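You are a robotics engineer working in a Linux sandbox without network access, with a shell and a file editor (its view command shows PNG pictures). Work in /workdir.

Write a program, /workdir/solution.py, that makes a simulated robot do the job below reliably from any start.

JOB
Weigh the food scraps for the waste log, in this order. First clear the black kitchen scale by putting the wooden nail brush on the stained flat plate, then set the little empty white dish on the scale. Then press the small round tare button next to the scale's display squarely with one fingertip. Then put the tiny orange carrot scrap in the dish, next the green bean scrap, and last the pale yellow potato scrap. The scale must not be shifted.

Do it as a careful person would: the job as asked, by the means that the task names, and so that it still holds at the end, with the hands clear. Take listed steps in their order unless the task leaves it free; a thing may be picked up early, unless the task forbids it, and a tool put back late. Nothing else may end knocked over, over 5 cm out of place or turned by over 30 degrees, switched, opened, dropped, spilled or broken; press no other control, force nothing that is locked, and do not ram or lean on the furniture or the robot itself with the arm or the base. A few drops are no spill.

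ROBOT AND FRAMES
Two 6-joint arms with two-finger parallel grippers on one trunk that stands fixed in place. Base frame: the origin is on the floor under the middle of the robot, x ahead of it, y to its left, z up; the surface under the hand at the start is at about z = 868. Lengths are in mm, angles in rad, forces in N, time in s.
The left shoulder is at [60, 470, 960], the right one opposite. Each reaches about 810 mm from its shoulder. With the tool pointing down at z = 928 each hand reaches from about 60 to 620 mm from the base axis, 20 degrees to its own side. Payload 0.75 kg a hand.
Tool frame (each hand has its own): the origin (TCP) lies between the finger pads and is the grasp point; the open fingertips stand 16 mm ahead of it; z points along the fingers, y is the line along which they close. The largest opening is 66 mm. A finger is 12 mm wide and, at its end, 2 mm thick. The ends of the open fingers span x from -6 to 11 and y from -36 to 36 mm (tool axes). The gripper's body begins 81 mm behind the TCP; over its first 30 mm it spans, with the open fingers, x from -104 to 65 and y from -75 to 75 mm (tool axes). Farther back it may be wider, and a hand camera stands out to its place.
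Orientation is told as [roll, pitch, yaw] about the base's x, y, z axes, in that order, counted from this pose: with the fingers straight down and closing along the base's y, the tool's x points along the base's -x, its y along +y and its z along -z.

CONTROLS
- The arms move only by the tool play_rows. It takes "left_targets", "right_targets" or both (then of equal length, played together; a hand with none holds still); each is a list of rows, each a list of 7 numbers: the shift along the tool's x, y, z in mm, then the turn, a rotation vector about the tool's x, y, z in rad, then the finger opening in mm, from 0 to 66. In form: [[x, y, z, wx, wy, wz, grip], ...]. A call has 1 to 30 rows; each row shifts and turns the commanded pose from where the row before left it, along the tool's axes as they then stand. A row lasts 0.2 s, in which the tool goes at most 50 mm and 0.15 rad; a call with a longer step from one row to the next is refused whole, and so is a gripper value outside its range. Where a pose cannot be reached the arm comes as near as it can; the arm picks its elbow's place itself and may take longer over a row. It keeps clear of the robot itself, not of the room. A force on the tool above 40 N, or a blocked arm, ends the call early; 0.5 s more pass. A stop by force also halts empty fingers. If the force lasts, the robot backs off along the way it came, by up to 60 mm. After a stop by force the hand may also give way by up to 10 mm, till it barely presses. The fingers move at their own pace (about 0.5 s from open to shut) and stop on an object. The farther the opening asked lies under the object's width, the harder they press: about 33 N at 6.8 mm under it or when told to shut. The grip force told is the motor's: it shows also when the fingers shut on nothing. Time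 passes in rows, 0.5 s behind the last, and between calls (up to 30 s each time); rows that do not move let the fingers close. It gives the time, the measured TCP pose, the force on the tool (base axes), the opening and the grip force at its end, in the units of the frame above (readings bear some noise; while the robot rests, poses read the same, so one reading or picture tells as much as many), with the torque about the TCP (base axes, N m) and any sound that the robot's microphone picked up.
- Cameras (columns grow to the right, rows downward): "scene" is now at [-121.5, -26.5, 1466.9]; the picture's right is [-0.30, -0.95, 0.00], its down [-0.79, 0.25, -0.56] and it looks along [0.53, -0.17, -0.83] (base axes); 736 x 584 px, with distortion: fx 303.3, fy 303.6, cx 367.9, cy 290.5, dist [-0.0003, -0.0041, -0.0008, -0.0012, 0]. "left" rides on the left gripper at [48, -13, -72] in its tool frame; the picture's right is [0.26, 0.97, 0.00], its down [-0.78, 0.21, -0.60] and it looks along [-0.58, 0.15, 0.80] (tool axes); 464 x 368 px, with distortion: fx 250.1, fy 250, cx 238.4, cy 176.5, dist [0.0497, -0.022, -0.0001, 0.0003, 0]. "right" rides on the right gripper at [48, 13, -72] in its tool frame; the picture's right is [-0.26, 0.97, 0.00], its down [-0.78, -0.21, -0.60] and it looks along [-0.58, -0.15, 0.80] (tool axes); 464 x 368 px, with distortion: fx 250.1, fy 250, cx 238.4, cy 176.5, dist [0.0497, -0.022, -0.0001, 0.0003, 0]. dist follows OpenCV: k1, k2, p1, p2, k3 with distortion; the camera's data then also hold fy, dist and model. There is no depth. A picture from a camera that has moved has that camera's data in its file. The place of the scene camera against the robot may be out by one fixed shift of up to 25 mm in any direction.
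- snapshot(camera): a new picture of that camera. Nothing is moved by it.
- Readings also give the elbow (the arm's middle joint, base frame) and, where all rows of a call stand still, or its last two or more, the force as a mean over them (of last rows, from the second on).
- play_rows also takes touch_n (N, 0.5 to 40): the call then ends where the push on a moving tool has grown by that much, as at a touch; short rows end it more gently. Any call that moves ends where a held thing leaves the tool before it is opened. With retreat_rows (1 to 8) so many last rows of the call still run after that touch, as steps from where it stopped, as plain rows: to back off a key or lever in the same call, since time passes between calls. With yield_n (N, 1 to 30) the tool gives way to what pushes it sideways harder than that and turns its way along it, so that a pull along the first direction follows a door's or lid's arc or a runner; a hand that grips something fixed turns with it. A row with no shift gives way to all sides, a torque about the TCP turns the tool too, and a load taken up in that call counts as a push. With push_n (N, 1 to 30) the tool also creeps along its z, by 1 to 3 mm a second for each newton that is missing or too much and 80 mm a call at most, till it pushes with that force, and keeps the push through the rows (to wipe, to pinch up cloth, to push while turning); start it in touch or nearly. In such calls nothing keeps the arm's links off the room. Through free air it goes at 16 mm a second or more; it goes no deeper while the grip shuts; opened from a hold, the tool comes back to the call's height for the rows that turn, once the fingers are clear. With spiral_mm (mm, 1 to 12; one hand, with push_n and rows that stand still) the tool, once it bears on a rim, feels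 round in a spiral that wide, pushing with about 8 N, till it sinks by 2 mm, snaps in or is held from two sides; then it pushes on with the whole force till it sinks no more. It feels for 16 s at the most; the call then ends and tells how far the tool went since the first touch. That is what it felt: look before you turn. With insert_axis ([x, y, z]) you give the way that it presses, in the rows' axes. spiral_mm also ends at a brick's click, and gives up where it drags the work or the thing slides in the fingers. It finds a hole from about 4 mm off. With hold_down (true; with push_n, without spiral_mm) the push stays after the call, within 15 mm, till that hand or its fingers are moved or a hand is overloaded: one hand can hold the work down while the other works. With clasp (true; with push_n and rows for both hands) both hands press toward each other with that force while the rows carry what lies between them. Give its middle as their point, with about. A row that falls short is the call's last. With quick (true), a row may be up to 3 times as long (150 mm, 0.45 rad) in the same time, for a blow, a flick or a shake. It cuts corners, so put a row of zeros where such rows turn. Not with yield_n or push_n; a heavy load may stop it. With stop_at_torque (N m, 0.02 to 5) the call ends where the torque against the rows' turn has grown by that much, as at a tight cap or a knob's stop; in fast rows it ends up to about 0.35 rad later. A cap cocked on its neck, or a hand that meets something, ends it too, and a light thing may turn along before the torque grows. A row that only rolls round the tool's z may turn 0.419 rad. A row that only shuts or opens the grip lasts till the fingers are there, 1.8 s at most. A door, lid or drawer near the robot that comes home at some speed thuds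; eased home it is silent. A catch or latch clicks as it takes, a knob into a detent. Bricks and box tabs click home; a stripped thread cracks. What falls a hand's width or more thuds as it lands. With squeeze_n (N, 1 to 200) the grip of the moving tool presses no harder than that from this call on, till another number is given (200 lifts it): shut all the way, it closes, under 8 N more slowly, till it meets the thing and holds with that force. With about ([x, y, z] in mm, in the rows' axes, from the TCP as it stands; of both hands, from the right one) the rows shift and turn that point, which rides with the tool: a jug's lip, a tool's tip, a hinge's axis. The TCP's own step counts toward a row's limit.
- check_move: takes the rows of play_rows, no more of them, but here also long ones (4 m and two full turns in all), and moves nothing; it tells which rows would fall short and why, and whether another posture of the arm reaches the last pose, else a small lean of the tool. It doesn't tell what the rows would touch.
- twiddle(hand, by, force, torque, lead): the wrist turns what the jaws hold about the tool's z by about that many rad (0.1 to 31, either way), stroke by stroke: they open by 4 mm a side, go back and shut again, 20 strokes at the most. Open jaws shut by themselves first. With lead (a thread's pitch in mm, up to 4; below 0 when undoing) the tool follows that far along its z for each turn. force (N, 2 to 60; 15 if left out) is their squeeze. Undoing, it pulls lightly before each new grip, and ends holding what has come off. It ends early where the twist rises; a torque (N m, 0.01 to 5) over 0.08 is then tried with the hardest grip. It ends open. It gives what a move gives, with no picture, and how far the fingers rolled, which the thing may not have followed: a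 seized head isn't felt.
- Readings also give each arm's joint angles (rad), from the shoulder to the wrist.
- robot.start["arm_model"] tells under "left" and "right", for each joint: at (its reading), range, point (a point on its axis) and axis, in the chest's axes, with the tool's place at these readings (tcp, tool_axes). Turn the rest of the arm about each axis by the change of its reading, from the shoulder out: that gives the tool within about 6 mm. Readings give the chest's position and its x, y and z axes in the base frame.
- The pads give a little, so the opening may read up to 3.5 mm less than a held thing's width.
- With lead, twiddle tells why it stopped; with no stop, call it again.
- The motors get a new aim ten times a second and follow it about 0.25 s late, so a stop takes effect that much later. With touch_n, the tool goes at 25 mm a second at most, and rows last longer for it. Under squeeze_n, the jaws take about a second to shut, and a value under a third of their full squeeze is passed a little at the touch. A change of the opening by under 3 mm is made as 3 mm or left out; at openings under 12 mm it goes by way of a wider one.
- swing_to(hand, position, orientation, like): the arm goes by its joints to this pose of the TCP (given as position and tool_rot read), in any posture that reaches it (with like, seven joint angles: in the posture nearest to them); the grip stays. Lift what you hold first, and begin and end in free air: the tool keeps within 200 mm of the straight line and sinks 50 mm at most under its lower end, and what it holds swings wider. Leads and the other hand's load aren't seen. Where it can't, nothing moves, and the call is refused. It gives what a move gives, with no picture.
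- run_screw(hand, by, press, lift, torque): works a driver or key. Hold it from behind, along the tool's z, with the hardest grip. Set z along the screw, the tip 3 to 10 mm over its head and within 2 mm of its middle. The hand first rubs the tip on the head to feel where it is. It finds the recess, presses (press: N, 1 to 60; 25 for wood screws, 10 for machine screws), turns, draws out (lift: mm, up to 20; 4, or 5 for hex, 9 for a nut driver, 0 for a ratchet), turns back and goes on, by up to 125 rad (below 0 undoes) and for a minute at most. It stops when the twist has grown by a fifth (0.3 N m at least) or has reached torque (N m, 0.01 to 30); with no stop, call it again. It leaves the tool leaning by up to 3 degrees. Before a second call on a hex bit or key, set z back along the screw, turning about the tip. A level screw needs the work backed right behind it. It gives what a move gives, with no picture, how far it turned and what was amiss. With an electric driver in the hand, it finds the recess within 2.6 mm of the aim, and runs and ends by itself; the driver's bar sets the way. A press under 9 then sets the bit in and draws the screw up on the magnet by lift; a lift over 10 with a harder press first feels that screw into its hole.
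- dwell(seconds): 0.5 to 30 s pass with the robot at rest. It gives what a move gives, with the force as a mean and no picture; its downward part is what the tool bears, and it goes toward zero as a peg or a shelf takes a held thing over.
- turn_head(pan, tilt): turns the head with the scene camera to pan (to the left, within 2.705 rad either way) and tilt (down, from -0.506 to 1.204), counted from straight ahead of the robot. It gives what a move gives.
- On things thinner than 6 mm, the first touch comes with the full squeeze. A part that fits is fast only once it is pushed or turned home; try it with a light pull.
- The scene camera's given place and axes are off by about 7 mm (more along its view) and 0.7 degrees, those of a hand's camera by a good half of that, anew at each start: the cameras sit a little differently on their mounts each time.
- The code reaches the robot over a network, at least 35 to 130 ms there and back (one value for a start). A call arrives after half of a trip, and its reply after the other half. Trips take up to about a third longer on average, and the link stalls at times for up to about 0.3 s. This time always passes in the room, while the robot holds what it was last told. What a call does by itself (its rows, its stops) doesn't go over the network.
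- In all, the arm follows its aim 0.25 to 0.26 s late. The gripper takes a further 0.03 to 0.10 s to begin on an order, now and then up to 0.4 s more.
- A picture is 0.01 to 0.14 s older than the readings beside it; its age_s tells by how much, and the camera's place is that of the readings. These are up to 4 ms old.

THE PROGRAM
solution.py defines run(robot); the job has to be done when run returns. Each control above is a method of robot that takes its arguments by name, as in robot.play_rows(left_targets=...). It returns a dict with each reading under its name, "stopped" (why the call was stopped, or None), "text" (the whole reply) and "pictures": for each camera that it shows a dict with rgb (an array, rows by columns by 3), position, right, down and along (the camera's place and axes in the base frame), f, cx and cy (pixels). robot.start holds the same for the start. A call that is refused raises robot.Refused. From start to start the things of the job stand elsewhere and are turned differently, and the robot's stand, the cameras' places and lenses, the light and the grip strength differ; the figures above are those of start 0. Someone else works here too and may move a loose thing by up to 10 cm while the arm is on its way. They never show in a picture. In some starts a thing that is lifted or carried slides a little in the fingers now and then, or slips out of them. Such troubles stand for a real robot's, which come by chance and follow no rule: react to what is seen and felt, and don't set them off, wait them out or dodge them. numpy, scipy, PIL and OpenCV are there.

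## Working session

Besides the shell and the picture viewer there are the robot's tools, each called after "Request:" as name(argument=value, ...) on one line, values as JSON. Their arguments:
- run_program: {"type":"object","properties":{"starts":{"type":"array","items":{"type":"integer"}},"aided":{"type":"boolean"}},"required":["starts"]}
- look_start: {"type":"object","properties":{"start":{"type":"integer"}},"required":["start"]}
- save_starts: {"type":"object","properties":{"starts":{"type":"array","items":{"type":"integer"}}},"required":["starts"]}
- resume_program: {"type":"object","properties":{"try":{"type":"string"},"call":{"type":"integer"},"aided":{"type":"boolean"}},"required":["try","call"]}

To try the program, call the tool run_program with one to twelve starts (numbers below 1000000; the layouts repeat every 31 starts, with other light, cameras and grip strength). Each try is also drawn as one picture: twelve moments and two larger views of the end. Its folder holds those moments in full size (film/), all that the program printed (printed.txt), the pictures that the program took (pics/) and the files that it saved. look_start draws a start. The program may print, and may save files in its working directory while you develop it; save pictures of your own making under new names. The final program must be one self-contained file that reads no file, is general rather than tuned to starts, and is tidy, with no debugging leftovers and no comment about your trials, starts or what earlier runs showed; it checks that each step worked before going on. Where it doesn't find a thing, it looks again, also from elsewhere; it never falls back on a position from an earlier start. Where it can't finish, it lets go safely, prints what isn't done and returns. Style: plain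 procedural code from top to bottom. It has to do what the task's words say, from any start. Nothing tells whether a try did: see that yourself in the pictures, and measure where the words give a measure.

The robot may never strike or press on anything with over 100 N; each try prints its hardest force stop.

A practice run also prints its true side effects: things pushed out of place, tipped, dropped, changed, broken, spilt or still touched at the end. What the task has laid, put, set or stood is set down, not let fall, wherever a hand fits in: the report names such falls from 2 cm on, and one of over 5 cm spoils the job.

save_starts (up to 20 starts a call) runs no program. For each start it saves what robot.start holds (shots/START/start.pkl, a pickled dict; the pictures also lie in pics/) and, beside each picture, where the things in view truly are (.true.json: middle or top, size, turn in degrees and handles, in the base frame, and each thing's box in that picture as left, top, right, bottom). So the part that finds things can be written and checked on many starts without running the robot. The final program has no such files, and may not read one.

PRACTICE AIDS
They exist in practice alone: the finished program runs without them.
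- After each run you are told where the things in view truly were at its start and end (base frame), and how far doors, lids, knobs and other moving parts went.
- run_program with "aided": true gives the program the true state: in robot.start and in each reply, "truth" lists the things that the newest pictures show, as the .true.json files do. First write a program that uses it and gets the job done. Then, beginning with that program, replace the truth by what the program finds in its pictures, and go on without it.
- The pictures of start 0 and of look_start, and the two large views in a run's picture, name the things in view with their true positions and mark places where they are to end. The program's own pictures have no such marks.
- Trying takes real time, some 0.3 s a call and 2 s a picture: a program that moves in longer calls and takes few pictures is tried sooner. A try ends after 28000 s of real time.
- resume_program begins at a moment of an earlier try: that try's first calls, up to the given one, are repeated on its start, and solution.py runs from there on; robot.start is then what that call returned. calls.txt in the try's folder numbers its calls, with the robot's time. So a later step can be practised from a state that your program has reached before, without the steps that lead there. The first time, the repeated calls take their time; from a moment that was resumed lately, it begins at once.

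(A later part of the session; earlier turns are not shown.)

```bash
cd /workdir; cat src/d_job.py
```

```text
# ---------------------------------------------------------------- the map of the counter

def on_scale(job, offset):
    return job.scale.place + spin(offset, job.scale.yaw)


def beyond_scale(job, places):
    """How far outside the scale's outline places lie; below 0 they are over it."""
    local = spin(np.asarray(places)[..., :2] - job.scale.place, -job.scale.yaw)
    return (np.abs(local) - [SCALE_LENGTH / 2, SCALE_WIDTH / 2]).max(axis=-1)


def foot_at(job, place):
    """The height of what a thing at this place would rest on."""
    if beyond_scale(job, place) < 1:
        return SCALE_TOP
    if job.plate is not None and distance(place, job.plate.place) < PLATE_RADIUS:
        return COUNTER_Z + PLATE_FLOOR
    return COUNTER_Z


def scene_view(job):
    picture = job.robot.snapshot(camera="scene")["pictures"]["scene"]
    keep(corrected(make_view(picture, *camera_pose(picture)), np.zeros(3), job.scene_shift), 'scene')  #DBG
    return corrected(make_view(picture, *camera_pose(picture)), np.zeros(3), job.scene_shift)


def map_scale(job):
    """Finds the scale, whose known size also corrects the scene camera's height."""
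    for pan, tilt in ((0.0, 0.9), (0.3, 0.8), (-0.3, 0.8), (0.0, 1.1)):
        job.robot.turn_head(pan=pan, tilt=tilt)
        view = scene_view(job)
        first = find_outline(view, SCALE, COUNTER_Z, WORK_MIDDLE, WORK_SPAN,
                             np.radians(np.arange(-60, 61, 3)), height_doubt=20.0)
        if first is not None:
            second = fit_outline(corrected(view, np.zeros(3), first.shift), SCALE, COUNTER_Z,
                                 first.place, first.yaw, 0.003, 20.0, (3, 2, 2))
            second.shift = second.shift + first.shift
            job.scale = max(first, second, key=lambda fit: fit.share)
            job.scene_shift = job.scale.shift
            log('scale', job.scale.place, np.degrees(job.scale.yaw), job.scale.shift[2], job.scale.quality)  #DBG
            anchor(job)  #DBG
            return
    raise Trouble("the scale was not found")


def refresh_map(job, view):
    """Follows the timer and the scale, and tells if the scale no longer stands where it did."""
    timer = find_timer(view)
    job.timer = job.timer if timer is None else timer
    scale = fit_outline(view, SCALE, COUNTER_Z, job.scale.place, job.scale.yaw, 0.003, 2.0, (3, 2, 2))
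    if scale.share < 0.6:
        scale = find_outline(view, SCALE, COUNTER_Z, job.scale.place, 120,
                             job.scale.yaw + np.radians(np.arange(-30, 31, 3)), share=scale.share + 0.2) or scale
    if scale.share > 0.55 and distance(scale.place, job.scale.place) > 10:
        print(f"The scale has shifted by {distance(scale.place, job.scale.place):.0f} mm.")
        job.scale = scale


def look_from(arm, place, height, back, yaw=None, slant=0.0):
    """Brings the hand's camera over the counter so that it sees the place ahead of the fingertips."""
    yaw = 0.5 * outward(arm, place) if yaw is None else yaw
    axes = tool_axes(yaw, slant * heading(yaw))
    travel(arm, within_reach(arm, at_height(place[:2] - back * heading(yaw), COUNTER_Z + height), axes), axes)
    set_jaws(arm, OPEN)
    return hand_view(arm)


def calibrate_camera(job, arm):
    """Finds how the hand's camera sits on its mount, from the fingers against the bright counter."""
    side = np.sign(arm.shoulder[1])
    best = 0.0
    for ahead, aside, height in ((30, 230, 130), (90, 200, 110), (0, 290, 110), (120, 270, 150)):
        place = job.scale.place + [ahead, side * aside]
        travel(arm, within_reach(arm, at_height(place, COUNTER_Z + height), tool_axes(0.0)), tool_axes(0.0))
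        picture = arm.robot.snapshot(camera=arm.hand)["pictures"][arm.hand]
        view, quality = fit_mount(make_view(picture, *arm.told_mount), arm.width)
        log('mount', arm.hand, quality, view.position - arm.told_mount[0], np.degrees(turn_vector(view.axes @ arm.told_mount[1].T)))  #DBG
        if quality > best:
            best, arm.mount = quality, (view.position, view.axes)
        if best > 0.85:
            break
    if best < 0.5:
        raise Trouble(f"the {arm.hand} camera does not show its fingers clearly")


def adopt(arm, fit):
    """Takes over the lean and shift that an outline's fit has shown for this arm."""
    arm.lean = arm.lean + turn(-outward(arm, tool_pose(arm)[0]) * UP) @ fit.lean
    arm.shift = arm.shift + fit.shift
    log('adopt', arm.hand, 'q %.2f share %.2f' % (fit.quality, fit.share), 'lean', np.degrees(arm.lean), 'shift', arm.shift, 'vs truth', arm.shift + TRUE['offset'], 'dyaw', np.degrees(fit.yaw))  #DBG


def fit_scale(job, view, lean_doubt, height_doubt):
    """The fit whose lean and shift bring the scale in a hand's view onto the map, or None."""
    if job.dish is not None:
        rim = at_height(job.dish.place + circle_outline(DISH_RADIUS + 8)[0], job.dish.foot + DISH_HEIGHT)
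        cv2.fillConvexPoly(view.free, cv2.convexHull(np.round(project(view, rim)).astype(np.int32)), 0)
    fit = find_outline(view, SCALE, COUNTER_Z, job.scale.place, 70,
                       job.scale.yaw + np.radians(np.arange(-10, 11, 2)), lean_doubt, height_doubt)
    if fit is not None:
        twist, pivot = job.scale.yaw - fit.yaw, view.pivot[:2]
        fit.lean = turn_vector(turn(twist * UP) @ turn(fit.lean))
        fit.shift[:2] = job.scale.place - pivot - spin(fit.place - pivot, twist)
    return fit


def register(job, arm):
    """Ties the arm to the map by a look at the scale."""
    for height, back, turned in ((190, 75, 0.0), (160, 60, 0.5), (210, 100, -0.5), (170, 40, 1.0)):
        yaw = (0.5 + turned) * outward(arm, job.scale.place)
        fit = fit_scale(job, look_from(arm, job.scale.place, height, back, yaw), 0.06, 10.0)
        if fit is not None and fit.share > 0.4:
            adopt(arm, fit)
            return
    raise Trouble(f"the {arm.hand} camera does not find the scale")


def search(job, find, what, near=None):
    """Looks for a thing with the scene camera, then with the hands' cameras.

    These look near a likely place, at a slant under the dish's rim, and all over the counter.
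    """
    for arm in job.arms:
        park(arm)
    view = scene_view(job)
    refresh_map(job, view)
    found = find(view)
    sweep = [(np.array([ahead, job.scale.place[1] + aside]), 200, 50)
             for aside in (-230, 230, 0, -400, 400) for ahead in (400, 280, 520)]
    under_rim = [] if job.dish is None else [(job.dish.place - 140 * heading(yaw), 100, 0, yaw, 0.5)
                                             for yaw in (1.4, 0.6, 2.1, -1.4, -0.6, -2.1)]
    for place, *pose in ([] if near is None else [(near, 200, 50)]) + sweep[:1] + under_rim + sweep[1:]:
        if found is not None:
            break
        arm = nearest_arm(job, place)
        make_room(job, arm)
        found = find(look_from(arm, place, *pose))
    if found is None:
        raise Trouble(f"the {what} was not found")
    return found


def nearest_arm(job, place):
    return min(job.arms, key=lambda arm: distance(arm.shoulder, place))


def make_room(job, arm):
    for other in job.arms:
        if other is not arm:
            park(other)


def spot_plate(view):
    return find_outline(view, PLATE, COUNTER_Z, WORK_MIDDLE, WORK_SPAN, lean_doubt=0.004)


def spot_dish(job, view):
    """The dish, on the scale or else on the counter."""
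    dish = find_outline(view, DISH, SCALE_TOP, job.scale.place, 130, lean_doubt=0.004)
    if dish is not None and beyond_scale(job, dish.place) < 0:
        return dish
    return find_outline(view, DISH, COUNTER_Z, WORK_MIDDLE, WORK_SPAN, lean_doubt=0.004)


def spot_dish_close(view, dish, span, **doubts):
    """The dish in a hand's view, where a small error in the camera's height changes its size a lot."""
    fits = []
    for higher in (0, -5, 5, -10, 10):
        fit = find_outline(corrected(view, np.zeros(3), higher * UP), DISH, dish.foot, dish.place, span, **doubts)
        if fit is not None:
            fit.shift = fit.shift + higher * UP
            fits.append(fit)
    return max(fits, key=lambda fit: fit.share * fit.quality, default=None)


def spot_brush(job, view, middle, span):
    return find_brush(view, lambda place: foot_at(job, place), middle, span)


def spot_scraps(job, view, middle=WORK_MIDDLE, span=WORK_SPAN):
    """The scraps in a view, leaving out the plate with its stains."""
    def foot_behind(pixel):
        if distance(on_plane(view, pixel, job.dish.foot + DISH_HEIGHT), job.dish.place) < DISH_RADIUS - 3:
            return job.dish.foot + DISH_FLOOR
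        return foot_at(job, on_plane(view, pixel, SCALE_TOP + SCRAP_MIDDLE))

    return [scrap for scrap in find_scraps(view, foot_behind, middle, span)
            if distance(scrap.place, job.plate.place) > PLATE_RADIUS]


def spot_scrap(job, view, kind, middle=WORK_MIDDLE, span=WORK_SPAN, mistaken=()):
    """The scrap of this kind, leaving out the places where something else was mistaken for it."""
    return next((scrap for scrap in spot_scraps(job, view, middle, span)
                 if scrap.kind == kind and all(distance(scrap.place, place) > 8 for place in mistaken)), None)


# ---------------------------------------------------------------- room for the hand

def pinch_pose(place, z, yaw, slant):
    """The tool's pose that has this place between the very tips, their lowest point at z."""
    axes = tool_axes(yaw, slant * heading(yaw))
    position = at_height(place - (axes @ (TIP + [np.clip(15 * slant, -4.8, 6.3), 0, 0]))[:2], z)
    return position - (TIP_ENDS @ axes[2]).min() * UP, axes


def hand_points(opening):
    """Points on the fingers, the camera and the underside of the gripper's body, in tool axes."""
    points = []
    for back in np.arange(0, 81, 8.0):
        taper = min(back, 55)
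        inner, outer = 0.1 * taper, 2.5 + 0.5 * taper
        front, rear = 9 + (0.2 * back if back < 36 else 19), -2 - 0.36 * taper
        for side in (-1, 1):
            points += [[x, side * (opening / 2 + y), TIP[2] - back]
                       for x in (rear, (rear + front) / 2, front) for y in (inner, (inner + outer) / 2, outer)]
    points += [[x, y, -62] for x in (36, 65) for y in (-25, 0, 25)]
    points += [[x, y, -81] for x in (-40, 0, 40) for y in np.linspace(-75, 75, 7)]
    points += [[x, y, -90] for x in (-104, -70) for y in (-25, 0, 25)]
    return np.array(points)


def clearance(job, position, axes, points, posts=(), scale=True):
    """The gap between points of the hand at a pose and the scale, the timer and posts (place, radius, top)."""
    points = position + points @ axes.T
    posts = list(posts) + ([] if job.timer is None else [(job.timer, TIMER_RADIUS, COUNTER_Z + TIMER_HEIGHT)])
    beside = [(distance(points, place) - radius, top) for place, radius, top in posts]
    if scale:
        beside.append((beyond_scale(job, points), SCALE_TOP))
    return min((np.maximum(gap, points[:, 2] - top).min() for gap, top in beside), default=100.0)


def plate_post(job):
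    return job.plate.place, PLATE_RADIUS, COUNTER_Z + PLATE_HEIGHT


def dish_post(job):
    return job.dish.place, DISH_RADIUS, job.dish.foot + DISH_HEIGHT


# ---------------------------------------------------------------- the brush goes on the plate

def brush_grip(brush, yaw, slant, off_middle):
    """The tool's pose on the brush's back, slanted along its length so as to reach the far plate."""
    place = brush.place - off_middle * heading(yaw)
    return at_height(place, brush.foot + BRUSH_HEIGHT - 5), tool_axes(yaw, slant * heading(yaw))


def brush_on_plate(arm, plate, short):
    yaw = outward(arm, plate.place)
    return SimpleNamespace(place=plate.place - short * heading(yaw), yaw=yaw, foot=COUNTER_Z + PLATE_FLOOR)


def plan_brush(job, brush):
    """The arm and the least slant with which both the brush and the plate are in reach."""
    for slant, off_middle, short in ([(angle, 4, 0) for angle in np.radians([15, 20, 25, 30, 35])]
                                     + [(np.radians(40), 8 + 2 * k, 3 * k) for k in range(6)]
                                     + [(np.radians(44), 20, 15 + 5 * k) for k in range(5)]):
        plans = []
        for arm in job.arms:
            way = outward(arm, brush.place)
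            yaw = way + wrap(brush.yaw - way, np.pi)
            goal = brush_on_plate(arm, job.plate, short)
            poses = brush_grip(brush, yaw, slant, off_middle), brush_grip(goal, goal.yaw, slant, off_middle)
            spare = min(spare_reach(arm, position + 30 * UP, axes) for position, axes in poses)
            plans.append(SimpleNamespace(arm=arm, yaw=yaw, slant=slant, off_middle=off_middle, spare=spare))
        plan = max(plans, key=lambda plan: plan.spare)
        if plan.spare > 0:
            return plan
    raise Trouble("the brush or the plate is out of reach")


def take_brush(job, plan, brush):
    """Closes in on the brush by sight and grips its back; tells whether it is held."""
    arm = plan.arm
    set_jaws(arm, OPEN)
    position, axes = brush_grip(brush, plan.yaw, plan.slant, plan.off_middle)
    if not travel(arm, position - 85 * axes[:, 2], axes):
        return False
    for back, span in ((45, 55), (0, 25)):
        seen = spot_brush(job, hand_view(arm), brush.place, 60)
        log('brush seen', seen and (err('nail brush', seen.place), np.degrees(seen.yaw), seen.foot, seen.overlap, seen.upright))  #DBG
        if seen is None or distance(seen.place, brush.place) > span or abs(wrap(seen.yaw - plan.yaw, np.pi)) > 0.35:
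            return False
        brush = seen
        position, axes = brush_grip(brush, plan.yaw + wrap(brush.yaw - plan.yaw, np.pi), plan.slant, plan.off_middle)
        if brush.foot < SCALE_TOP - 8 and clearance(job, position, axes, hand_points(OPEN), [plate_post(job)]) < 3:
            position += 8 * UP
        if not move(arm, position - back * axes[:, 2], axes, 15.0):
            return False
    hand_view(arm)  #DBG
    set_jaws(arm, 0.0, 32.0)
    log('brush grip', arm.width, tool_pose(arm)[0] - position)  #DBG
    plan.grip_height = tool_pose(arm)[0][2] - brush.foot
    return BRUSH_WOOD - 4 < arm.width < BRUSH_WIDTH + 6


def put_brush(job, plan):
    """Carries the brush over the plate, following the plate if it has been moved, and sets it down."""
    arm = plan.arm
    for _ in range(3):
        goal = brush_on_plate(arm, job.plate, 0)
        position, axes = brush_grip(goal, goal.yaw, plan.slant, plan.off_middle)
        if not carry(arm, at_height(position, SCALE_TOP + 26 + plan.grip_height), axes, 20.0):
            break
        plate = spot_plate(scene_view(job))
        log('plate again', plate and (plate.place - job.plate.place, plate.share, plate.quality))  #DBG
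        if plate is None or distance(plate.place, job.plate.place) < 15:
            break
        job.plate = plate
    hand_view(arm)  #DBG
    if holds(arm):
        set_down(arm, foot_at(job, tool_pose(arm)[0][:2]) + plan.grip_height, 25)
    hand_view(arm)  #DBG


def clear_scale(job):
    left_at = None
    for attempt in itertools.count():
        job.plate = search(job, spot_plate, "plate")
        middle = (job.scale.place + job.plate.place) / 2
        brush = search(job, lambda view: spot_brush(job, view, middle, 260), "brush", left_at)
        log('plate', err('used plate', job.plate.place), 'brush', err('nail brush', brush.place), 'apart', distance(brush.place, job.plate.place))  #DBG
        if distance(brush.place, job.plate.place) < 55:
            return
        if attempt == ATTEMPTS:
            raise Trouble("the brush does not get onto the plate")
        plan = plan_brush(job, brush)
        log('brush plan', plan.arm.hand, np.degrees([plan.yaw, plan.slant]), plan.off_middle, plan.spare)  #DBG
        make_room(job, plan.arm)
        if take_brush(job, plan, brush):
            put_brush(job, plan)
        left_at = tool_pose(plan.arm)[0][:2]
        let_go(plan.arm, OPEN, 60.0)


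# ---------------------------------------------------------------- the dish goes on the scale

DISH_WALL_SLANT = np.radians(27)
DISH_JAWS = 34.0
CENTRED, ON_PAN = 20.0, 66.0


def dish_grip(place, foot, way, hand_side):
    """The tool's pose astride the dish's wall, pointing down the wall and along the direction way."""
    axes = tool_axes(way + hand_side * np.pi / 2, DISH_WALL_SLANT * heading(way))
    rim = at_height(place - (DISH_RADIUS - 1.5) * heading(way), foot + DISH_HEIGHT)
    return rim - axes @ [TIP[0], 0, 2], axes


def plan_dish(job, dish):
    """The arm, and the side of the rim, with the most reach and room to spare."""
    pan = on_scale(job, PAN_PLACE)
    plans = []
    for arm in job.arms:
        side = np.sign(arm.shoulder[1])
        position, axes = dish_grip(pan, SCALE_TOP, outward(arm, pan), side)
        spare = spare_reach(arm, position + 20 * UP, axes)
        for swing in np.radians([0, 20, -20, 40, -40, 60, -60]):
            way = outward(arm, dish.place) + swing
            position, axes = dish_grip(dish.place, dish.foot, way, side)
            room = clearance(job, position, axes, hand_points(DISH_JAWS), [plate_post(job)])
            reach = min(spare, spare_reach(arm, position + 45 * UP, axes))
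            plans.append(SimpleNamespace(arm=arm, way=way, side=side, reach=reach,
                                         merit=min(reach, 30) + 3 * min(room, 12) - 5 * abs(swing) + 0.02 * reach))
    plan = max(plans, key=lambda plan: plan.merit)
    if plan.reach < -20:
        raise Trouble("the dish or the scale is out of reach")
    return plan


def sight_dish(plan, dish, looks, pace, **doubts):
    """The dish as seen from the first of these places that shows it, each counted from the grip on its wall."""
    position, axes = dish_grip(dish.place, dish.foot, plan.way, plan.side)
    for along, inward, back in looks:
        if not move(plan.arm, position + axes @ [along, -plan.side * inward, -back], axes, pace):
            break
        seen = spot_dish_close(hand_view(plan.arm), dish, 50, **doubts)
        log('dish seen' if back > 80 else 'dish still', seen and (err('tablet dish', seen.place) if back > 80 else seen.place - dish.place, seen.share))  #DBG
        if seen is not None:
            return seen
    return None


def take_dish(plan, dish):
    """Closes in on the dish by sight and grips its wall; tells whether it is held."""
    arm = plan.arm
    set_jaws(arm, DISH_JAWS)
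    rise(arm, TRAVEL_Z, 40.0)
    seen = sight_dish(plan, dish, ((48, 32, 110), (70, 55, 145), (25, 0, 110)), 40.0, lean_doubt=0.03, height_doubt=6.0)
    if seen is None or distance(seen.place, dish.place) > 48:
        return False
    dish = seen
    adopt(arm, dish)
    seen = sight_dish(plan, dish, ((0, 0, 40), (25, 8, 55)), 12.0, lean_doubt=0.008, share=0.17)
    if seen is None or distance(seen.place, dish.place) > 12:
        return False
    position, axes = dish_grip(dish.place, dish.foot, plan.way, plan.side)
    if not move(arm, position - 5 * axes[:, 2], axes, 12.0) or feel_down(arm, position[2], position[2] + 1):
        return False
    hand_view(arm)  #DBG
    set_jaws(arm, 0.0)
    log('dish grip', arm.width, (tool_pose(arm)[0] - position) @ axes)  #DBG
    plan.hold = (tool_pose(arm)[0] - at_height(dish.place, dish.foot), axes)
    return holds(arm) and arm.width < 14


def put_dish(job, plan):
    """Carries the dish to the pan and sets it down.

    A dish that tips in the jaws changes their width. It would ram the scale's side, so it is set down short of it.
    """
    arm, (offset, axes), width = plan.arm, plan.hold, plan.arm.width

    def dish_place(pose):
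        return (pose[0] - pose[1] @ axes.T @ offset)[:2]

    pan = on_scale(job, PAN_PLACE)
    swing = turn(wrap(outward(arm, pan) - plan.way) * UP)
    end = at_height(pan, SCALE_TOP + 32) + swing @ offset, swing @ axes
    start = at_height(tool_pose(arm)[0], end[0][2]), axes
    path = [pose_between(arm, start, end, share) for share in np.linspace(0.1, 1, 28)]
    short = [pose for pose in path if beyond_scale(job, dish_place(pose)) > DISH_RADIUS]
    rise(arm, end[0][2], 12.0)
    for pose in short[-1:] + [end]:
        log('dish width', arm.width - width, dish_place(tool_pose(arm)))  #DBG
        if abs(arm.width - width) > 1.8 or not carry(arm, *pose, 18.0):
            break
    hand_view(arm); scene_view(job); log('dish carried', TRUE['now'].get('tablet dish'))  #DBG
    if holds(arm):
        set_down(arm, foot_at(job, dish_place(tool_pose(arm))) + offset[2], 3)
    hand_view(arm); log('dish set', TRUE['now'].get('tablet dish'))  #DBG


def set_dish(job):
    """Sees to it that the dish stands on the scale's pan; tells whether it had to act."""
    for attempt in itertools.count():
        job.dish = search(job, lambda view: spot_dish(job, view), "dish", job.dish and job.dish.place)
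        log('dish', err('tablet dish', job.dish.place), job.dish.foot, 'off pan', distance(job.dish.place, on_scale(job, PAN_PLACE)))  #DBG
        if distance(job.dish.place, on_scale(job, PAN_PLACE)) < ON_PAN:
            return attempt > 0
        if attempt == ATTEMPTS:
            raise Trouble("the dish does not get onto the scale")
        plan = plan_dish(job, job.dish)
        log('dish plan', plan.arm.hand, np.degrees(plan.way), plan.reach)  #DBG
        make_room(job, plan.arm)
        if attempt % 3 == 2:
            register(job, plan.arm)
        if take_dish(plan, job.dish):
            put_dish(job, plan)
        let_go(plan.arm, 22.0, 50.0)


def slide_dish(job, way, shift):
    """Pushes the dish over the scale with the two open fingertips."""
    plans = []
    for arm in job.arms:
        yaw = outward(arm, job.dish.place) + wrap(way - outward(arm, job.dish.place), np.pi)
        for slant in np.radians([20, 32]):
            places = (job.dish.place + (along + 2 - DISH_RADIUS) * heading(way) for along in (-18, shift))
            start, end = (pinch_pose(place, SCALE_TOP + 15, yaw, slant) for place in places)
            reach = min(spare_reach(arm, *start), spare_reach(arm, *end))
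            merit = min(reach, 30) + 0.01 * reach - 20 * slant
            plans.append(SimpleNamespace(arm=arm, start=start, end=end, merit=merit))
    plan = max(plans, key=lambda plan: plan.merit)
    log('uncover', plan.arm.hand, np.degrees(way), shift, plan.merit)  #DBG
    arm, (position, axes) = plan.arm, plan.start
    make_room(job, arm)
    felt_height = arm.shift[2]
    register(job, arm)
    arm.shift[2] = felt_height
    if travel(arm, position + 35 * UP, axes) and move(arm, position, axes, 10.0):
        hand_view(plan.arm)  #DBG
        move(arm, *plan.end, 5.0)
        hand_view(plan.arm)  #DBG
    move(arm, position + 8 * UP, axes, 10.0)


def centre_dish(job):
    """Sets the dish on the pan, and slides it to the middle if it stands away from there."""
    for attempt in itertools.count():
        set_dish(job)
        back = on_scale(job, PAN_PLACE) - job.dish.place
        if np.linalg.norm(back) < CENTRED:
            return
        if attempt == ATTEMPTS:
            raise Trouble("the dish does not stay in the middle of the scale")
        slide_dish(job, bearing(back), np.linalg.norm(back) - 5)
```

```bash
cd /workdir; cat src/e_rest.py; cat src/zz_drop.py; cat build.py
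```

```text
# ---------------------------------------------------------------- the tare button

def fingertip_pose(place, yaw, height):
    """The upright tool's pose that has its left fingertip, the jaws open, so far over the button."""
    axes = tool_axes(yaw)
    return at_height(place, BUTTON_TOP + height) - axes @ (TIP + [0, OPEN / 2 + 1, 0]), axes


def reads_zero(job, arm):
    """Whether the display shows a single digit, as against the dish's three; None if it is not legible."""
    middle = on_scale(job, DISPLAY_PLACE)
    for height, back, turned in ((85, 5, 0.0), (110, 25, 0.5), (110, -15, -0.5), (130, 0, 1.0)):
        width = text_width(look_from(arm, middle, height, back, job.scale.yaw + turned), middle, job.scale.yaw)
        log('text', width)  #DBG
        if width is not None:
            return width < 0.58 * DISPLAY_SIZE[1]
    return None


def press_button(job, arm, yaw, firmness):
    """Steers one fingertip over the button by sight, then presses it straight down."""
    place = on_scale(job, BUTTON_PLACE)
    if not travel(arm, *fingertip_pose(place, yaw, 65)):
        return False
    for height in (30, 11):
        place = find_button(hand_view(arm), place, job.scale.yaw)
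        log('button', place is not None and err('kitchen scale tare button', place))  #DBG
        if place is None or not move(arm, *fingertip_pose(place, yaw, height), 12.0):
            return False
    touch = fingertip_pose(place, yaw, 0)[0]
    log('button off', tool_pose(arm)[0] - touch)  #DBG
    met = distance(tool_pose(arm)[0], touch) < 4 and feel_down(arm, touch[2] + 6, touch[2] - 14)
    if met:
        play(arm, [(arm.aim[0] - firmness * UP, arm.aim[1])] * 2)
    log('pressed', tool_pose(arm)[0] - touch, arm.push)  #DBG
    hand_view(arm); log('button now', TRUE['now'].get('kitchen scale tare button', {}).get('now'))  #DBG
    move(arm, *fingertip_pose(place, yaw, 45), 10.0)
    return met


def tare(job):
    """Presses the button till the display shows zero with the dish found still in its place."""
    firmness = 2.0
    for turned in (0.0, 0.0, -0.4, 0.3, -0.8, 0.0, -0.4):
        arm = nearest_arm(job, on_scale(job, BUTTON_PLACE))
        make_room(job, arm)
        set_jaws(arm, OPEN)
        pressed = press_button(job, arm, job.scale.yaw + turned, firmness)
        zero = pressed and reads_zero(job, arm)
        if set_dish(job):
            centre_dish(job)
            continue
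        if zero:
            return
        firmness += 2.5 if pressed else 0.0
        register(job, arm)
    raise Trouble("the display does not show zero")


# ---------------------------------------------------------------- the scraps go in the dish

SCRAP_JAWS, RELEASE_JAWS, SCRAP_SQUEEZE = 28.0, 22.0, 4.0
SPOT_BEARINGS = {"carrot": np.pi / 3, "bean": -np.pi / 3, "potato": np.pi}


def plan_pinch(job, arm, scrap, others, failed):
    """The best way for this arm to pinch the scrap: upright, in reach, in sight, clear, and unlike the failed ways.

    An oval shoots out of jaws that meet it askew, so they close squarely on its sides, or else on its ends.
    """
    posts = [plate_post(job), dish_post(job),
             *((other.place, SCRAP_RADIUS, other.foot + 3 * SCRAP_MIDDLE) for other in others)]
    sight_line = np.linspace(TIP + [12, 0, -8], arm.mount[0] + [8, 0, 0], 10)
    points = np.vstack([hand_points(SCRAP_JAWS), sight_line])
    way, margin = outward(arm, scrap.place), 4 + len(failed) // 2 % 3
    plans = []
    for quarter in range(4):
        for askew in np.radians([0, 8, -8, 18, -18, 30, -30, 45]):
            roll = wrap(scrap.yaw + quarter * np.pi / 2 + askew - way)
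            for slant in np.radians([0, 10, 20, 28, 35, 42, -10, -20, -28, -35] if abs(roll) < 2.1 else []):
                position, axes = pinch_pose(scrap.place, scrap.foot, way + roll, slant)
                reach = spare_reach(arm, position + 45 * UP, axes)
                room = clearance(job, position, axes, points, posts, scale=scrap.foot < SCALE_TOP)
                repeats = sum(abs(wrap(way + roll - old.yaw)) < 0.45 and abs(slant - old.slant) < 0.2 for old in failed)
                merit = (min(reach, 0) * 5 + min(reach, 40) * 0.1 + min(room, margin) * 8 + min(room, 12) - 5 * repeats
                         - 55 * abs(askew) - 6 * (quarter % 2) - 25 * abs(slant) - 30 * slant ** 2 - 1.5 * abs(roll))
                plans.append(SimpleNamespace(yaw=way + roll, slant=slant, reach=reach, room=room, merit=merit))
    return max(plans, key=lambda plan: plan.merit)


def plan_release(job, arm, kind):
    """The scrap's own spot in the dish, counted from the dish's middle, and the tool's best slant there."""
    wall = [(job.dish.place + (DISH_RADIUS - 8) * heading(angle), 8.0, job.dish.foot + DISH_HEIGHT)
            for angle in np.linspace(0, 2 * np.pi, 28, endpoint=False)]
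    spot = 16 * heading(outward(nearest_arm(job, job.dish.place), job.dish.place) + SPOT_BEARINGS[kind])
    yaw = outward(arm, job.dish.place)
    plans = []
    for slant in np.radians([0, 10, 20, 28, 35, 40, 45]):
        position, axes = pinch_pose(job.dish.place + spot, job.dish.foot + DISH_FLOOR, yaw, slant)
        reach = spare_reach(arm, position + 35 * UP, axes)
        room = clearance(job, position, axes, hand_points(RELEASE_JAWS), wall, scale=False)
        merit = min(reach, 0) * 5 + min(reach, 40) * 0.1 + min(room, 4) * 6 + min(room, 12) - 20 * slant
        plans.append(SimpleNamespace(spot=spot, yaw=yaw, slant=slant, reach=reach, room=room, merit=merit))
    return max(plans, key=lambda plan: plan.merit)


def in_dish(job, scrap):
    """Whether the scrap lies in the dish; from the side, one under the rim would look the same."""
    inside = DISH_RADIUS - (10 if scrap.foot > SCALE_TOP else 25)
    return scrap.steeply_seen and distance(scrap.place, job.dish.place) < inside


def plan_scrap(job, scrap, arms, others, failed):
    plans = [SimpleNamespace(arm=arm, kind=scrap.kind, pinch=plan_pinch(job, arm, scrap, others, failed),
                             release=plan_release(job, arm, scrap.kind), drift=np.zeros(2)) for arm in arms]
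    plan = max(plans, key=lambda plan: plan.pinch.merit + plan.release.merit)
    if min(plan.pinch.reach, plan.release.reach) < -25:
        raise Trouble(f"the {scrap.kind} scrap is out of reach")
    return plan


def tips_height(arm):
    position, axes = tool_pose(arm)
    return position[2] + (TIP_ENDS @ axes[2]).min()


def straddle_scrap(job, plan, scrap):
    """Closes in on the scrap by sight and feels for the top it lies on; returns the scrap as then seen.

    How far the soft arm drifts aside on the way down is kept in the plan, so a next try aims off by it.
    """
    arm, yaw, slant = plan.arm, plan.pinch.yaw, plan.pinch.slant
    position, axes = pinch_pose(scrap.place, scrap.foot, yaw, slant)
    if not travel(arm, position + 13 * UP - 62 * axes[:, 2], axes):
        return None
    for back in (20, 0):
        view = hand_view(arm)
        seen = spot_scrap(job, view, plan.kind, scrap.place, 32)
        log('scrap seen', back, seen and (err(plan.kind + ' scrap', seen.place), seen.size, seen.hue, seen.strength))  #DBG
        if seen is None or (back and abs(wrap(seen.yaw - scrap.yaw, np.pi)) > 0.5):
            return None
        position, axes = pinch_pose(seen.place - plan.drift, seen.foot, yaw, slant)
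        if not move(arm, position + 13 * UP - back * axes[:, 2], axes, 12.0):
            return None
    if not feel_down(arm, position[2] + 8, position[2] - 14):
        return None
    height_fix = (seen.foot - tips_height(arm)) * UP
    log('z fix', height_fix[2], arm.shift[2])  #DBG
    ease_off(arm)
    if height_fix[2] < -11:
        return None
    arm.shift = arm.shift + height_fix
    plan.drift = np.clip((tool_pose(arm)[0] - position)[:2], -4, 4)
    return spot_scrap(job, corrected(view, np.zeros(3), height_fix), plan.kind, seen.place, 32)


def take_scrap(job, plan, scrap):
    """Pinches the scrap gently once it lies between the fingertips; tells whether it is held.

    A slanted view is only as true as the height is known, so in a tight place the tips first land short.
    """
    arm, yaw, slant = plan.arm, plan.pinch.yaw, plan.pinch.slant
    if plan.pinch.room < 12 and slant > 0.3:
        plan.drift = 30 * slant * heading(yaw)
    set_jaws(arm, SCRAP_JAWS)
    for leeway in (2.2, 2.2, 2.4, 2.8, 3.2):
        scrap = straddle_scrap(job, plan, scrap)
        close_up = scrap and spot_scrap(job, hand_view(arm), plan.kind, scrap.place, 25)
        if close_up is None:
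            return False
        along, across = (spin((pinch_pose(seen.place, seen.foot, yaw, slant)[0] - tool_pose(arm)[0])[:2], -yaw)
                         for seen in (scrap, close_up))
        log('off', along, across, close_up.size)  #DBG
        if abs(along[0]) < leeway and abs(across[1]) < 1.6 * leeway:
            set_jaws(arm, 0.0, SCRAP_SQUEEZE)
            log('pinch', arm.width); hand_view(arm)  #DBG
            return 4 < arm.width < 20
        rise(arm, tool_pose(arm)[0][2] + 16, 12.0)
    return False


def leave_edge(job, arm):
    """Takes a scrap in from the counter's front edge, low and as far as there is room; tells if it is still held."""
    position, axes = tool_pose(arm)
    points, far_enough = hand_points(SCRAP_JAWS), job.dish.place[0] + 10
    stops = []
    for way in np.radians([0, 20, -20, 40, -40]):
        stop, step = position + 20 * UP, at_height(8 * heading(way), 0)
        while stop[0] < far_enough and clearance(job, stop + step, axes, points, [dish_post(job)]) > 15:
            stop = stop + step
        stops.append(stop)
    stop = max(stops, key=lambda stop: min(stop[0], far_enough) - 0.3 * distance(stop, position))
    log('leave edge', position, stop, far_enough)  #DBG
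    return distance(stop, position) < 25 or carry(arm, stop, axes, 20.0)


def way_to_dish(job, plan):
    """Poses that take the scrap low over the dish's rim, after a higher stretch if the timer is in the way."""
    arm, release = plan.arm, plan.release
    z = job.dish.foot + DISH_HEIGHT + 15
    position, axes = tool_pose(arm)
    start = position + (z - tips_height(arm)) * UP, axes
    end = pinch_pose(job.dish.place + release.spot, z, release.yaw, release.slant)
    path = [pose_between(arm, start, end, share) for share in np.linspace(0, 1, 21)]
    tight = [k for k, pose in enumerate(path[:-1]) if clearance(job, *pose, hand_points(SCRAP_JAWS)) < 15]
    if not tight:
        return [end]
    position, axes = path[tight[-1] + 1]
    return [(position + 14 * UP, axes), (position, axes), end]


def put_scrap(job, plan):
    """Carries the scrap over the dish, checks by sight where the dish is, and sets the scrap down in it."""
    arm, release = plan.arm, plan.release
    taken_at, taken_axes = tool_pose(arm)
    log('way', [p[0] for p in way_to_dish(job, plan)])  #DBG
    if leave_edge(job, arm) and all(carry(arm, *pose, 25.0) for pose in way_to_dish(job, plan)):
        dish = (spot_dish_close(hand_view(arm), job.dish, 30, lean_doubt=0.012, height_doubt=6.0, share=0.15)
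                or spot_dish(job, scene_view(job)))
        log('dish under', dish and (dish.place - job.dish.place, dish.share, dish.foot - dish.shift[2]))  #DBG
        if dish is not None and distance(dish.place, job.dish.place) < 25:
            position, axes = pinch_pose(dish.place + release.spot, job.dish.foot + DISH_FLOOR,
                                        release.yaw, release.slant)
            if move(arm, position + 12 * UP, axes, 8.0):
                set_down(arm, position[2], 10)
                log('release at', tool_pose(arm)[0] - position, arm.width, 'spot', release.spot); hand_view(arm)  #DBG
                return
    if holds(arm) and carry(arm, taken_at + (TIMER_HEIGHT + 14) * UP, taken_axes, 25.0):
        set_down(arm, taken_at[2], 10)


def uncover(job, scrap):
    """Slides the dish off a scrap that has fallen under its rim, if so; tells whether it did."""
    way = bearing(job.dish.place - scrap.place)
    off_middle = (job.dish.place - on_scale(job, PAN_PLACE)) @ heading(way)
    shift = min(DISH_RADIUS + 26 - distance(job.dish.place, scrap.place), ON_PAN - 14 - off_middle)
    if shift < 8:
        return False
    slide_dish(job, way, shift)
    return True


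def scraps_around(job, arm, place):
    """The scraps near a place as the hand's camera shows them; close by the scale, it is sighted with them."""
    if beyond_scale(job, place) > 30:
        return spot_scraps(job, look_from(arm, place, 125, 0), place, 120)
    yaw = outward(arm, place) + np.clip(wrap(bearing(job.dish.place - place) - outward(arm, place)), -1.6, 1.6)
    view = look_from(arm, place, 160, 0, yaw)
    fit = fit_scale(job, view, 0.015, 2.0)
    log('tie', fit and (fit.share, fit.shift, np.degrees(fit.lean)))  #DBG
    if fit is not None:
        pixel = project(view, at_height(place, SCALE_TOP))
        view = corrected(view, fit.lean, fit.shift)
        arm.shift = arm.shift + at_height(on_plane(view, pixel, SCALE_TOP) - place, 0)
    return spot_scraps(job, view, place, 120)


def missing_from_dish(job, arm, kinds):
    """Those of these scraps that the hand's camera does not show in the dish, from either of two places."""
    make_room(job, arm)
    for height, back, turned in ((150, 28, 0.5), (120, 20, 1.0)):
        view = look_from(arm, job.dish.place, height, back, turned * outward(arm, job.dish.place))
        inside = [scrap.kind for scrap in spot_scraps(job, view, job.dish.place, DISH_RADIUS) if in_dish(job, scrap)]
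        log('in dish', inside)  #DBG
        kinds = [kind for kind in kinds if kind not in inside]
        if not kinds:
            break
    return kinds


def weigh_scrap(job, kind):
    """Gets one scrap into the dish. Glare can falsify colours from afar, so only a close look settles its kind."""
    scrap, failed, mistaken = None, [], []
    for _ in range(14):
        set_dish(job)
        scrap = search(job, lambda view: spot_scrap(job, view, kind, mistaken=mistaken), kind + " scrap",
                       scrap and scrap.place)
        log('scraps', kind, err(kind + ' scrap', scrap.place), scrap.strength, np.degrees(scrap.yaw))  #DBG
        if in_dish(job, scrap):
            if not missing_from_dish(job, nearest_arm(job, job.dish.place), [kind]):
                break
            mistaken.append(scrap.place)
            continue
        if uncover(job, scrap):
            continue
        arm = plan_scrap(job, scrap, job.arms, [], failed).arm
        make_room(job, arm)
        nearby = scraps_around(job, arm, scrap.place)
        log('nearby', [(s.kind, err(s.kind + ' scrap', s.place), round(float(np.degrees(s.yaw)))) for s in nearby])  #DBG
        if all(seen.kind != kind for seen in nearby) and any(distance(seen.place, scrap.place) < 20 for seen in nearby):
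            mistaken.append(scrap.place)
            continue
        scrap = next((seen for seen in nearby if seen.kind == kind), scrap)
        plan = plan_scrap(job, scrap, [arm], [seen for seen in nearby if seen is not scrap], failed)
        log('scrap plan', plan.arm.hand, np.degrees([plan.pinch.yaw, scrap.yaw, plan.pinch.slant, plan.release.slant]), 'reach', plan.pinch.reach, plan.release.reach, 'room', plan.pinch.room, plan.release.room)  #DBG
        taken = take_scrap(job, plan, scrap)
        if taken:
            put_scrap(job, plan)
        failed = [] if taken else failed + [plan.pinch]
        set_jaws(arm, RELEASE_JAWS if taken else SCRAP_JAWS)
        rise(arm, TRAVEL_Z, 12.0)
        if taken and not missing_from_dish(job, arm, [kind]):
            break
    else:
        raise Trouble(f"the {kind} scrap does not get into the dish")
    centre_dish(job)


# ---------------------------------------------------------------- the whole job

def get_ready(job):
    for arm in job.arms:
        park(arm)
    map_scale(job)
    for arm in job.arms:
        calibrate_camera(job, arm)
        register(job, arm)
        park(arm)


def check_all(job):
    """Goes over the result once more and mends what no longer holds."""
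    clear_scale(job)
    for kind in missing_from_dish(job, nearest_arm(job, job.dish.place), list(SCRAP_HUES)):
        weigh_scrap(job, kind)


def withdraw(arm):
    """Sets down whatever the hand still holds, and takes it clear."""
    try:
        if holds(arm):
            if feel_down(arm, SCALE_TOP + 60, COUNTER_Z, 2.5):
                ease_off(arm)
            let_go(arm, min(arm.width + 16, OPEN), 50.0)
        park(arm)
    except arm.robot.Refused as refusal:
        print(f"The {arm.hand} arm could not be withdrawn: {refusal}")


def run(robot):
    job = SimpleNamespace(robot=robot, arms=[make_arm(robot, hand) for hand in ("left", "right")],
                          scene_shift=np.zeros(3), scale=None, plate=None, dish=None, timer=None)
    undone = ["brush on the plate", "dish on the scale", "tare",
              *(kind + " scrap in the dish" for kind in SCRAP_HUES), "last check"]
    try:
        get_ready(job)
        clear_scale(job)
        undone.pop(0)
        centre_dish(job)
        undone.pop(0)
        tare(job)
        undone.pop(0)
        for kind in SCRAP_HUES:
            weigh_scrap(job, kind)
            undone.pop(0)
        check_all(job)
        print("Done: the brush is on the plate, the scale is tared and the three scraps are in the dish.")
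    except (Trouble, robot.Refused) as problem:
        print(f"Stopped: {problem}. Not done: {', '.join(undone)}.")
    for arm in job.arms:
        withdraw(arm)
    scene_view(job); log('END', str({k: (v.get('centre'), v.get('tilt')) for k, v in TRUE['now'].items()}), level=1)  #DBG

_put_brush = put_brush
_DROPS = [0, 1]
def put_brush(job, plan):
    if not _DROPS: return _put_brush(job, plan)
    k = _DROPS.pop(0)
    rng = np.random.default_rng(int(job.scale.place[0] * 100) + k)
    arm = plan.arm
    goal = brush_on_plate(arm, job.plate, 0)
    position, axes = brush_grip(goal, goal.yaw, plan.slant, plan.off_middle)
    end = at_height(position, SCALE_TOP + 26 + plan.grip_height), axes
    start = at_height(tool_pose(arm)[0], end[0][2]), tool_pose(arm)[1]
    path = [pose_between(arm, start, end, s) for s in np.linspace(0, 1, 150)]
    mid = lambda p: (p[0] + plan.off_middle * at_height(heading(yaw_and_slant(p[1])[0]), 0))[:2]
    if k == 0: r = rng.uniform(0, 12); pose = min(path, key=lambda p: abs(beyond_scale(job, mid(p)) - r))
    else: r = rng.uniform(88, 108); pose = min(path, key=lambda p: abs(distance(mid(p), job.plate.place) - r))
    carry(arm, *pose, 20.0); log('INJECT', k, r)
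_search = search
def search(job, find, what, near=None):
    r = _search(job, find, what, near)
    if what == 'brush': log('tie EDGE truth', TRUE['now'].get('nail brush'), r.upright, r.overlap)
    return r
def centre_dish(job):
    raise Trouble('test ends')
import sys,glob
s=''.join(open(f).read() for f in sorted(glob.glob('src/[a-y]_*.py')))
if 'final' in sys.argv: s=''.join(l for l in s.splitlines(True) if not l.rstrip().endswith('#DBG'))
else:
    s+=open('src/z_debug.py').read()
    for a in sys.argv[1:]: s+=open(f'src/zz_{a}.py').read()
compile(s,'solution.py','exec');open('solution.py','w').write(s)
```

```bash
cd /workdir; sed -i "s|cut(A,'\\\\n\\\\ndef brush_back(roll','\\\\n\\\\n# ---------------------------------------------------------------- pictures','''|cut(A,'\\\\n\\\\ndef brush_back(roll',None,'''|" /tmp/e6.py; head -3 /tmp/e6.py; cp -r src src_old8; PYTHONPATH=.:$PYTHONPATH python3 /tmp/e6.py; tail -14 src/a_head.py; cat /tmp/b5.py /tmp/b2.py /tmp/fb.py /tmp/b4.py
```

```text
from ed import *
cut(A,'\n\ndef brush_back(roll',None,'''
# The corners of the brush's wooden back and of its bristles, counted from the middle of the wood.
    """
    return SimpleNamespace(points=outline[0], normals=outline[1], height=height, outside=outside, wall=wall)


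SCALE = make_shape(box_outline(SCALE_LENGTH, SCALE_WIDTH, 20, 6), SCALE_TOP - COUNTER_Z, 1, wall=14.0)
DISH = make_shape(circle_outline(DISH_RADIUS), DISH_HEIGHT, -1)
PLATE = make_shape(circle_outline(PLATE_RADIUS), PLATE_HEIGHT, -1)
DISPLAY = make_shape(box_outline(*DISPLAY_SIZE, 0.5, 2), 0.0, -1)

# The corners of the brush's wooden back and of its bristles, counted from the middle of the wood.
BRUSH_BACK, BRUSH_BRISTLES = (
    np.vstack([at_height(box_outline(BRUSH_LENGTH, BRUSH_WIDTH, 11, 40)[0] * scale, BRUSH_WOOD / 2 - depth)
               for scale, depth in rings])
    for rings in ((([0.95, 0.86], 0), (1, 4), (1, BRUSH_WOOD)), ((0.82, BRUSH_WOOD), (0.85, BRUSH_HEIGHT))))
import pickle,sys,cv2,glob,numpy as np,re,time
sys.path.insert(0,'/workdir');sys.path.insert(0,'/tmp')
from cur import *
from bd import V
np.set_printoptions(precision=0,suppress=True,linewidth=200)
A=[]
for f in sorted(sum([glob.glob(f'runs/{a}*/kept.pkl') for a in sys.argv[1:]],[])):
    K=pickle.load(open(f,'rb'));m=re.search(r'scale \[(.*?)\] (\S+)',open(f.replace('kept.pkl','log.txt')).read())
    job=SimpleNamespace(scale=SimpleNamespace(place=np.array(m[1].split(),float),yaw=np.radians(float(m[2]))),plate=None);seen={}
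    for i,k in enumerate(K):
        t=k['truth'].get('nail brush')
        if not t or t['tilt']<8 or k['fn'] not in('take_brush','search'): continue
        key=(k['cam']=='scene',tuple(t['centre']));seen[key]=seen.get(key,0)+1
        if seen[key]>(1 if key[0] else 2): continue
        v=V(k);place=np.array(t['centre'][:2])-k['offset'][:2]
        job.plate=SimpleNamespace(place=np.array(k['truth']['used plate']['centre'][:2])-k['offset'][:2])
        t0=time.process_time();n=spot_brush(job,v,*((place,60) if k['cam']!='scene' else ((job.scale.place+job.plate.place)/2,260)));t0=time.process_time()-t0
        print(f.split('/')[1][9:],i,k['cam'],'tilt',t['tilt'],'z',t['centre'][2],'->',n and '%s yaw %.0f foot %.0f roll %.0f ov %.2f'%(n.place-place,np.degrees(wrap(n.yaw-np.radians(t.get('turn',t.get('yaw',0))),np.pi)),n.foot,np.degrees(n.roll),n.overlap),'%.1fs'%t0)
print(t)
import pickle,sys,cv2,glob,numpy as np,re,time
sys.path.insert(0,'/workdir');sys.path.insert(0,'/tmp')
import cur,final_v5
from cur import *
from bd import V
from multiprocessing import Pool
np.set_printoptions(precision=1,suppress=True,linewidth=200)
def one(f):
    out=[];K=pickle.load(open(f,'rb'))
    m=re.search(r'scale \[(.*?)\] (\S+)',open(f.replace('kept.pkl','log.txt')).read())
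    if not m: return []
    job=SimpleNamespace(scale=SimpleNamespace(place=np.array(m[1].split(),float),yaw=np.radians(float(m[2]))),plate=None)
    S=[i for i,k in enumerate(K) if k['cam']=='scene' and k['fn']=='search']
    T=[i for i,k in enumerate(K) if k['fn']=='take_brush']
    for i in S[1:2]+S[3:4]+S[-1:]+T[:2]:
        k=K[i]
        if 'nail brush' not in k['truth']: continue
        v=V(k);place=np.array(k['truth']['nail brush']['centre'][:2])-k['offset'][:2]
        job.plate=SimpleNamespace(place=np.array(k['truth']['used plate']['centre'][:2])-k['offset'][:2])
        a=(place,60) if k['cam']!='scene' else ()
        o=final_v5.spot_brush(job,v,*a);t=time.process_time();n=cur.spot_brush(job,v,*a);t=time.process_time()-t
        out.append((f.split('/')[1],i,k['cam'],o,n,place,t))
    return out
if __name__=='__main__':
    cv2.setNumThreads(1)
    R=sum(Pool(2).map(one,sorted(glob.glob('runs/02[3-9]*/kept.pkl')+glob.glob('runs/04[0-6]*/kept.pkl'))),[])
    print(len(R),sum(r[3] is None for r in R),sum(r[4] is None for r in R),np.mean([r[-1] for r in R]))
    for run,i,cam,o,n,p,t in R:
        if o is None or n is None or not n.upright or np.linalg.norm(o.place-n.place)>1.5 or abs(o.foot-n.foot)>1: print(run,i,cam,o and (o.place-p,round(o.foot,1),round(o.overlap,2)),n and (n.place-p,round(n.foot,1),round(n.overlap,2),n.upright))
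import sys,json,cv2,numpy as np
sys.path.insert(0,'/workdir')
from cur import *
np.set_printoptions(precision=2,suppress=True,linewidth=200)
def load(n,d='runs/047_start3003/pics/'):
    p=json.load(open(d+n+'.json'));p['rgb']=cv2.imread(d+n+'.png')[...,::-1];return make_view(p,*camera_pose(p))
for n in ('040_scene','042_right','045_right','047_right'):
    v=load(n);print(n,find_brush(v,lambda p:COUNTER_Z,WORK_MIDDLE,WORK_SPAN))
v=load('040_scene');im=v.rgb[...,::-1].astype(np.uint8).copy()
for p in coloured_patches(v,(16,50),0.27): im[p]=(255,0,255)
cv2.imwrite('v/a.png',cv2.resize(im[215:307,300:416],None,fx=6,fy=6,interpolation=cv2.INTER_NEAREST))
import pickle,sys,cv2,numpy as np
sys.path.insert(0,'/workdir');sys.path.insert(0,'/tmp')
from cur import *
from bd import V
T=[];S=[]
for run in sys.argv[1:]:
    K=pickle.load(open(f'runs/{run}/kept.pkl','rb'));seen=set()
    for i,k in enumerate(K):
        t=k['truth'].get('nail brush')
        if not t or t['tilt']<20 or k['fn'] not in('take_brush','search'): continue
        key=(k['cam']=='scene',tuple(t['centre']))
        if key in seen: continue
        seen.add(key);v=V(k);im=k['rgb'][...,::-1].copy()
        P=coloured_patches(v,(16,50),0.27)
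        if k['cam']=='scene':
            x,y=project(v,np.array(t['centre'])-k['offset']).astype(int);im=cv2.resize(im[y-25:y+25,x-38:x+38],(304,200),interpolation=cv2.INTER_CUBIC)
            for p in P: cv2.drawContours(im,cv2.findContours(cv2.resize(p[y-25:y+25,x-38:x+38].astype(np.uint8),(304,200),interpolation=cv2.INTER_NEAREST),0,1)[0],-1,(255,0,255),1)
            cv2.putText(im,f"{run[9:]} {i} t{t['tilt']}",(3,195),0,0.5,(0,0,255),1);S.append(im)
        else:
            for p in P: cv2.drawContours(im,cv2.findContours(p.astype(np.uint8),0,1)[0],-1,(255,0,255),1)
            im=im[:200,80:384].copy();cv2.putText(im,f"{run[9:]} {i} t{t['tilt']}",(3,195),0,0.5,(0,0,255),1);T.append(im)
A=T+S
while len(A)%5: A.append(A[0]*0)
cv2.imwrite('v/a.png',np.vstack([np.hstack(A[i:i+5]) for i in range(0,len(A),5)]))
```

```bash
cd /workdir; python3 build.py final; cp solution.py cur.py; python3 /tmp/b5.py 048; python3 /tmp/fb.py; python3 /tmp/b4.py 048_start3003 048_start3001 048_start3006 048_start3007 048_start3009
```

```text
3001 13 scene tilt 180 z 885.0 -> [-26.  -4.] yaw 0 foot 886 roll 225 ov 0.80 0.4s
3001 15 left tilt 180 z 885.0 -> None 0.4s
3001 18 left tilt 180 z 885.0 -> [-0. 12.] yaw 1 foot 862 roll 225 ov 0.73 0.5s
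3003 8 scene tilt 77 z 885.0 -> [12.  3.] yaw -3 foot 868 roll 225 ov 0.83 0.4s
3003 10 left tilt 77 z 885.0 -> [-4.  3.] yaw -0 foot 868 roll 270 ov 0.93 0.4s
3003 13 left tilt 77 z 885.0 -> [-8. 25.] yaw -2 foot 882 roll 270 ov 0.94 0.3s
3003 16 scene tilt 90 z 886.0 -> [15. -1.] yaw -7 foot 868 roll 225 ov 0.81 0.3s
3006 8 scene tilt 53 z 892.0 -> [ 9. -2.] yaw 1 foot 868 roll 225 ov 0.92 0.3s
3006 10 left tilt 53 z 892.0 -> [11. -5.] yaw 0 foot 869 roll 225 ov 0.94 0.3s
3006 11 left tilt 53 z 892.0 -> [ 8. -7.] yaw -2 foot 864 roll 0 ov 0.89 0.3s
3006 18 scene tilt 90 z 886.0 -> [-29.  -7.] yaw 1 foot 884 roll 0 ov 0.80 0.3s
3006 20 left tilt 90 z 886.0 -> [-3. -3.] yaw 0 foot 868 roll 90 ov 0.97 0.3s
3006 21 left tilt 90 z 886.0 -> [-4. -3.] yaw -0 foot 868 roll 90 ov 0.97 0.3s
3006 26 scene tilt 90 z 892.0 -> [-18. -10.] yaw 6 foot 873 roll 0 ov 0.86 0.3s
3007 8 scene tilt 77 z 885.0 -> [24. -4.] yaw -2 foot 868 roll 225 ov 0.89 0.4s
3007 10 right tilt 77 z 885.0 -> [11. -2.] yaw 0 foot 869 roll 90 ov 0.94 0.4s
3007 11 right tilt 77 z 885.0 -> [11.  0.] yaw 1 foot 868 roll 90 ov 0.90 0.4s
3007 13 scene tilt 112 z 903.0 -> [14. -3.] yaw 19 foot 874 roll 0 ov 0.64 0.4s
3007 15 right tilt 112 z 903.0 -> [12.  1.] yaw -6 foot 874 roll 270 ov 0.93 0.4s
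3007 18 right tilt 112 z 903.0 -> [17.  0.] yaw 5 foot 874 roll 90 ov 0.85 0.3s
3009 8 scene tilt 180 z 885.0 -> [-17.  -2.] yaw -0 foot 868 roll 225 ov 0.80 0.4s
3009 10 right tilt 180 z 885.0 -> None 0.5s
3009 11 right tilt 180 z 885.0 -> [3. 8.] yaw -0 foot 861 roll 0 ov 0.63 0.5s
3009 13 scene tilt 180 z 885.0 -> [-14.   0.] yaw 2 foot 866 roll 0 ov 0.71 0.3s
3009 15 right tilt 180 z 885.0 -> None 0.4s
3009 18 right tilt 180 z 885.0 -> None 0.7s
3009 27 scene tilt 176 z 894.0 -> [-32.  -4.] yaw 13 foot 874 roll 45 ov 0.68 0.5s
3009 29 right tilt 176 z 894.0 -> [15.  3.] yaw -0 foot 875 roll 180 ov 0.86 0.3s
3009 30 right tilt 176 z 894.0 -> [12.  0.] yaw -1 foot 861 roll 0 ov 0.71 0.5s
3009 35 scene tilt 178 z 893.0 -> [-23.   2.] yaw 4 foot 874 roll 225 ov 0.76 0.6s
{'name': 'nail brush', 'centre': [633.0, -71.0, 893.0], 'size': [95.0, 36.0, 34.0], 'yaw': -144.0, 'tilt': 178, 'foot_top_z': [874.0, 912.0]}
040_scene namespace(place=array([431.05,  49.93]), yaw=np.float64(1.5250028870749253), foot=np.float64(867.9437793245019), roll=0.7853981633974483, overlap=np.float64(0.8227848101265823))
042_right namespace(place=array([ 650.09, -392.6 ]), yaw=np.float64(2.6499765936028443), foot=np.float64(867.8736659620242), roll=1.5707963267948966, overlap=np.float64(0.745320197044335))
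045_right namespace(place=array([ 619.11, -404.37]), yaw=np.float64(2.732054008155863), foot=np.float64(864.9099095832336), roll=0.0, overlap=np.float64(0.7380165289256199))
047_right namespace(place=array([ 626.51, -426.3 ]), yaw=np.float64(2.0250800456712175), foot=np.float64(871.6138520890363), roll=0.0, overlap=np.float64(0.6899509803921569))
```

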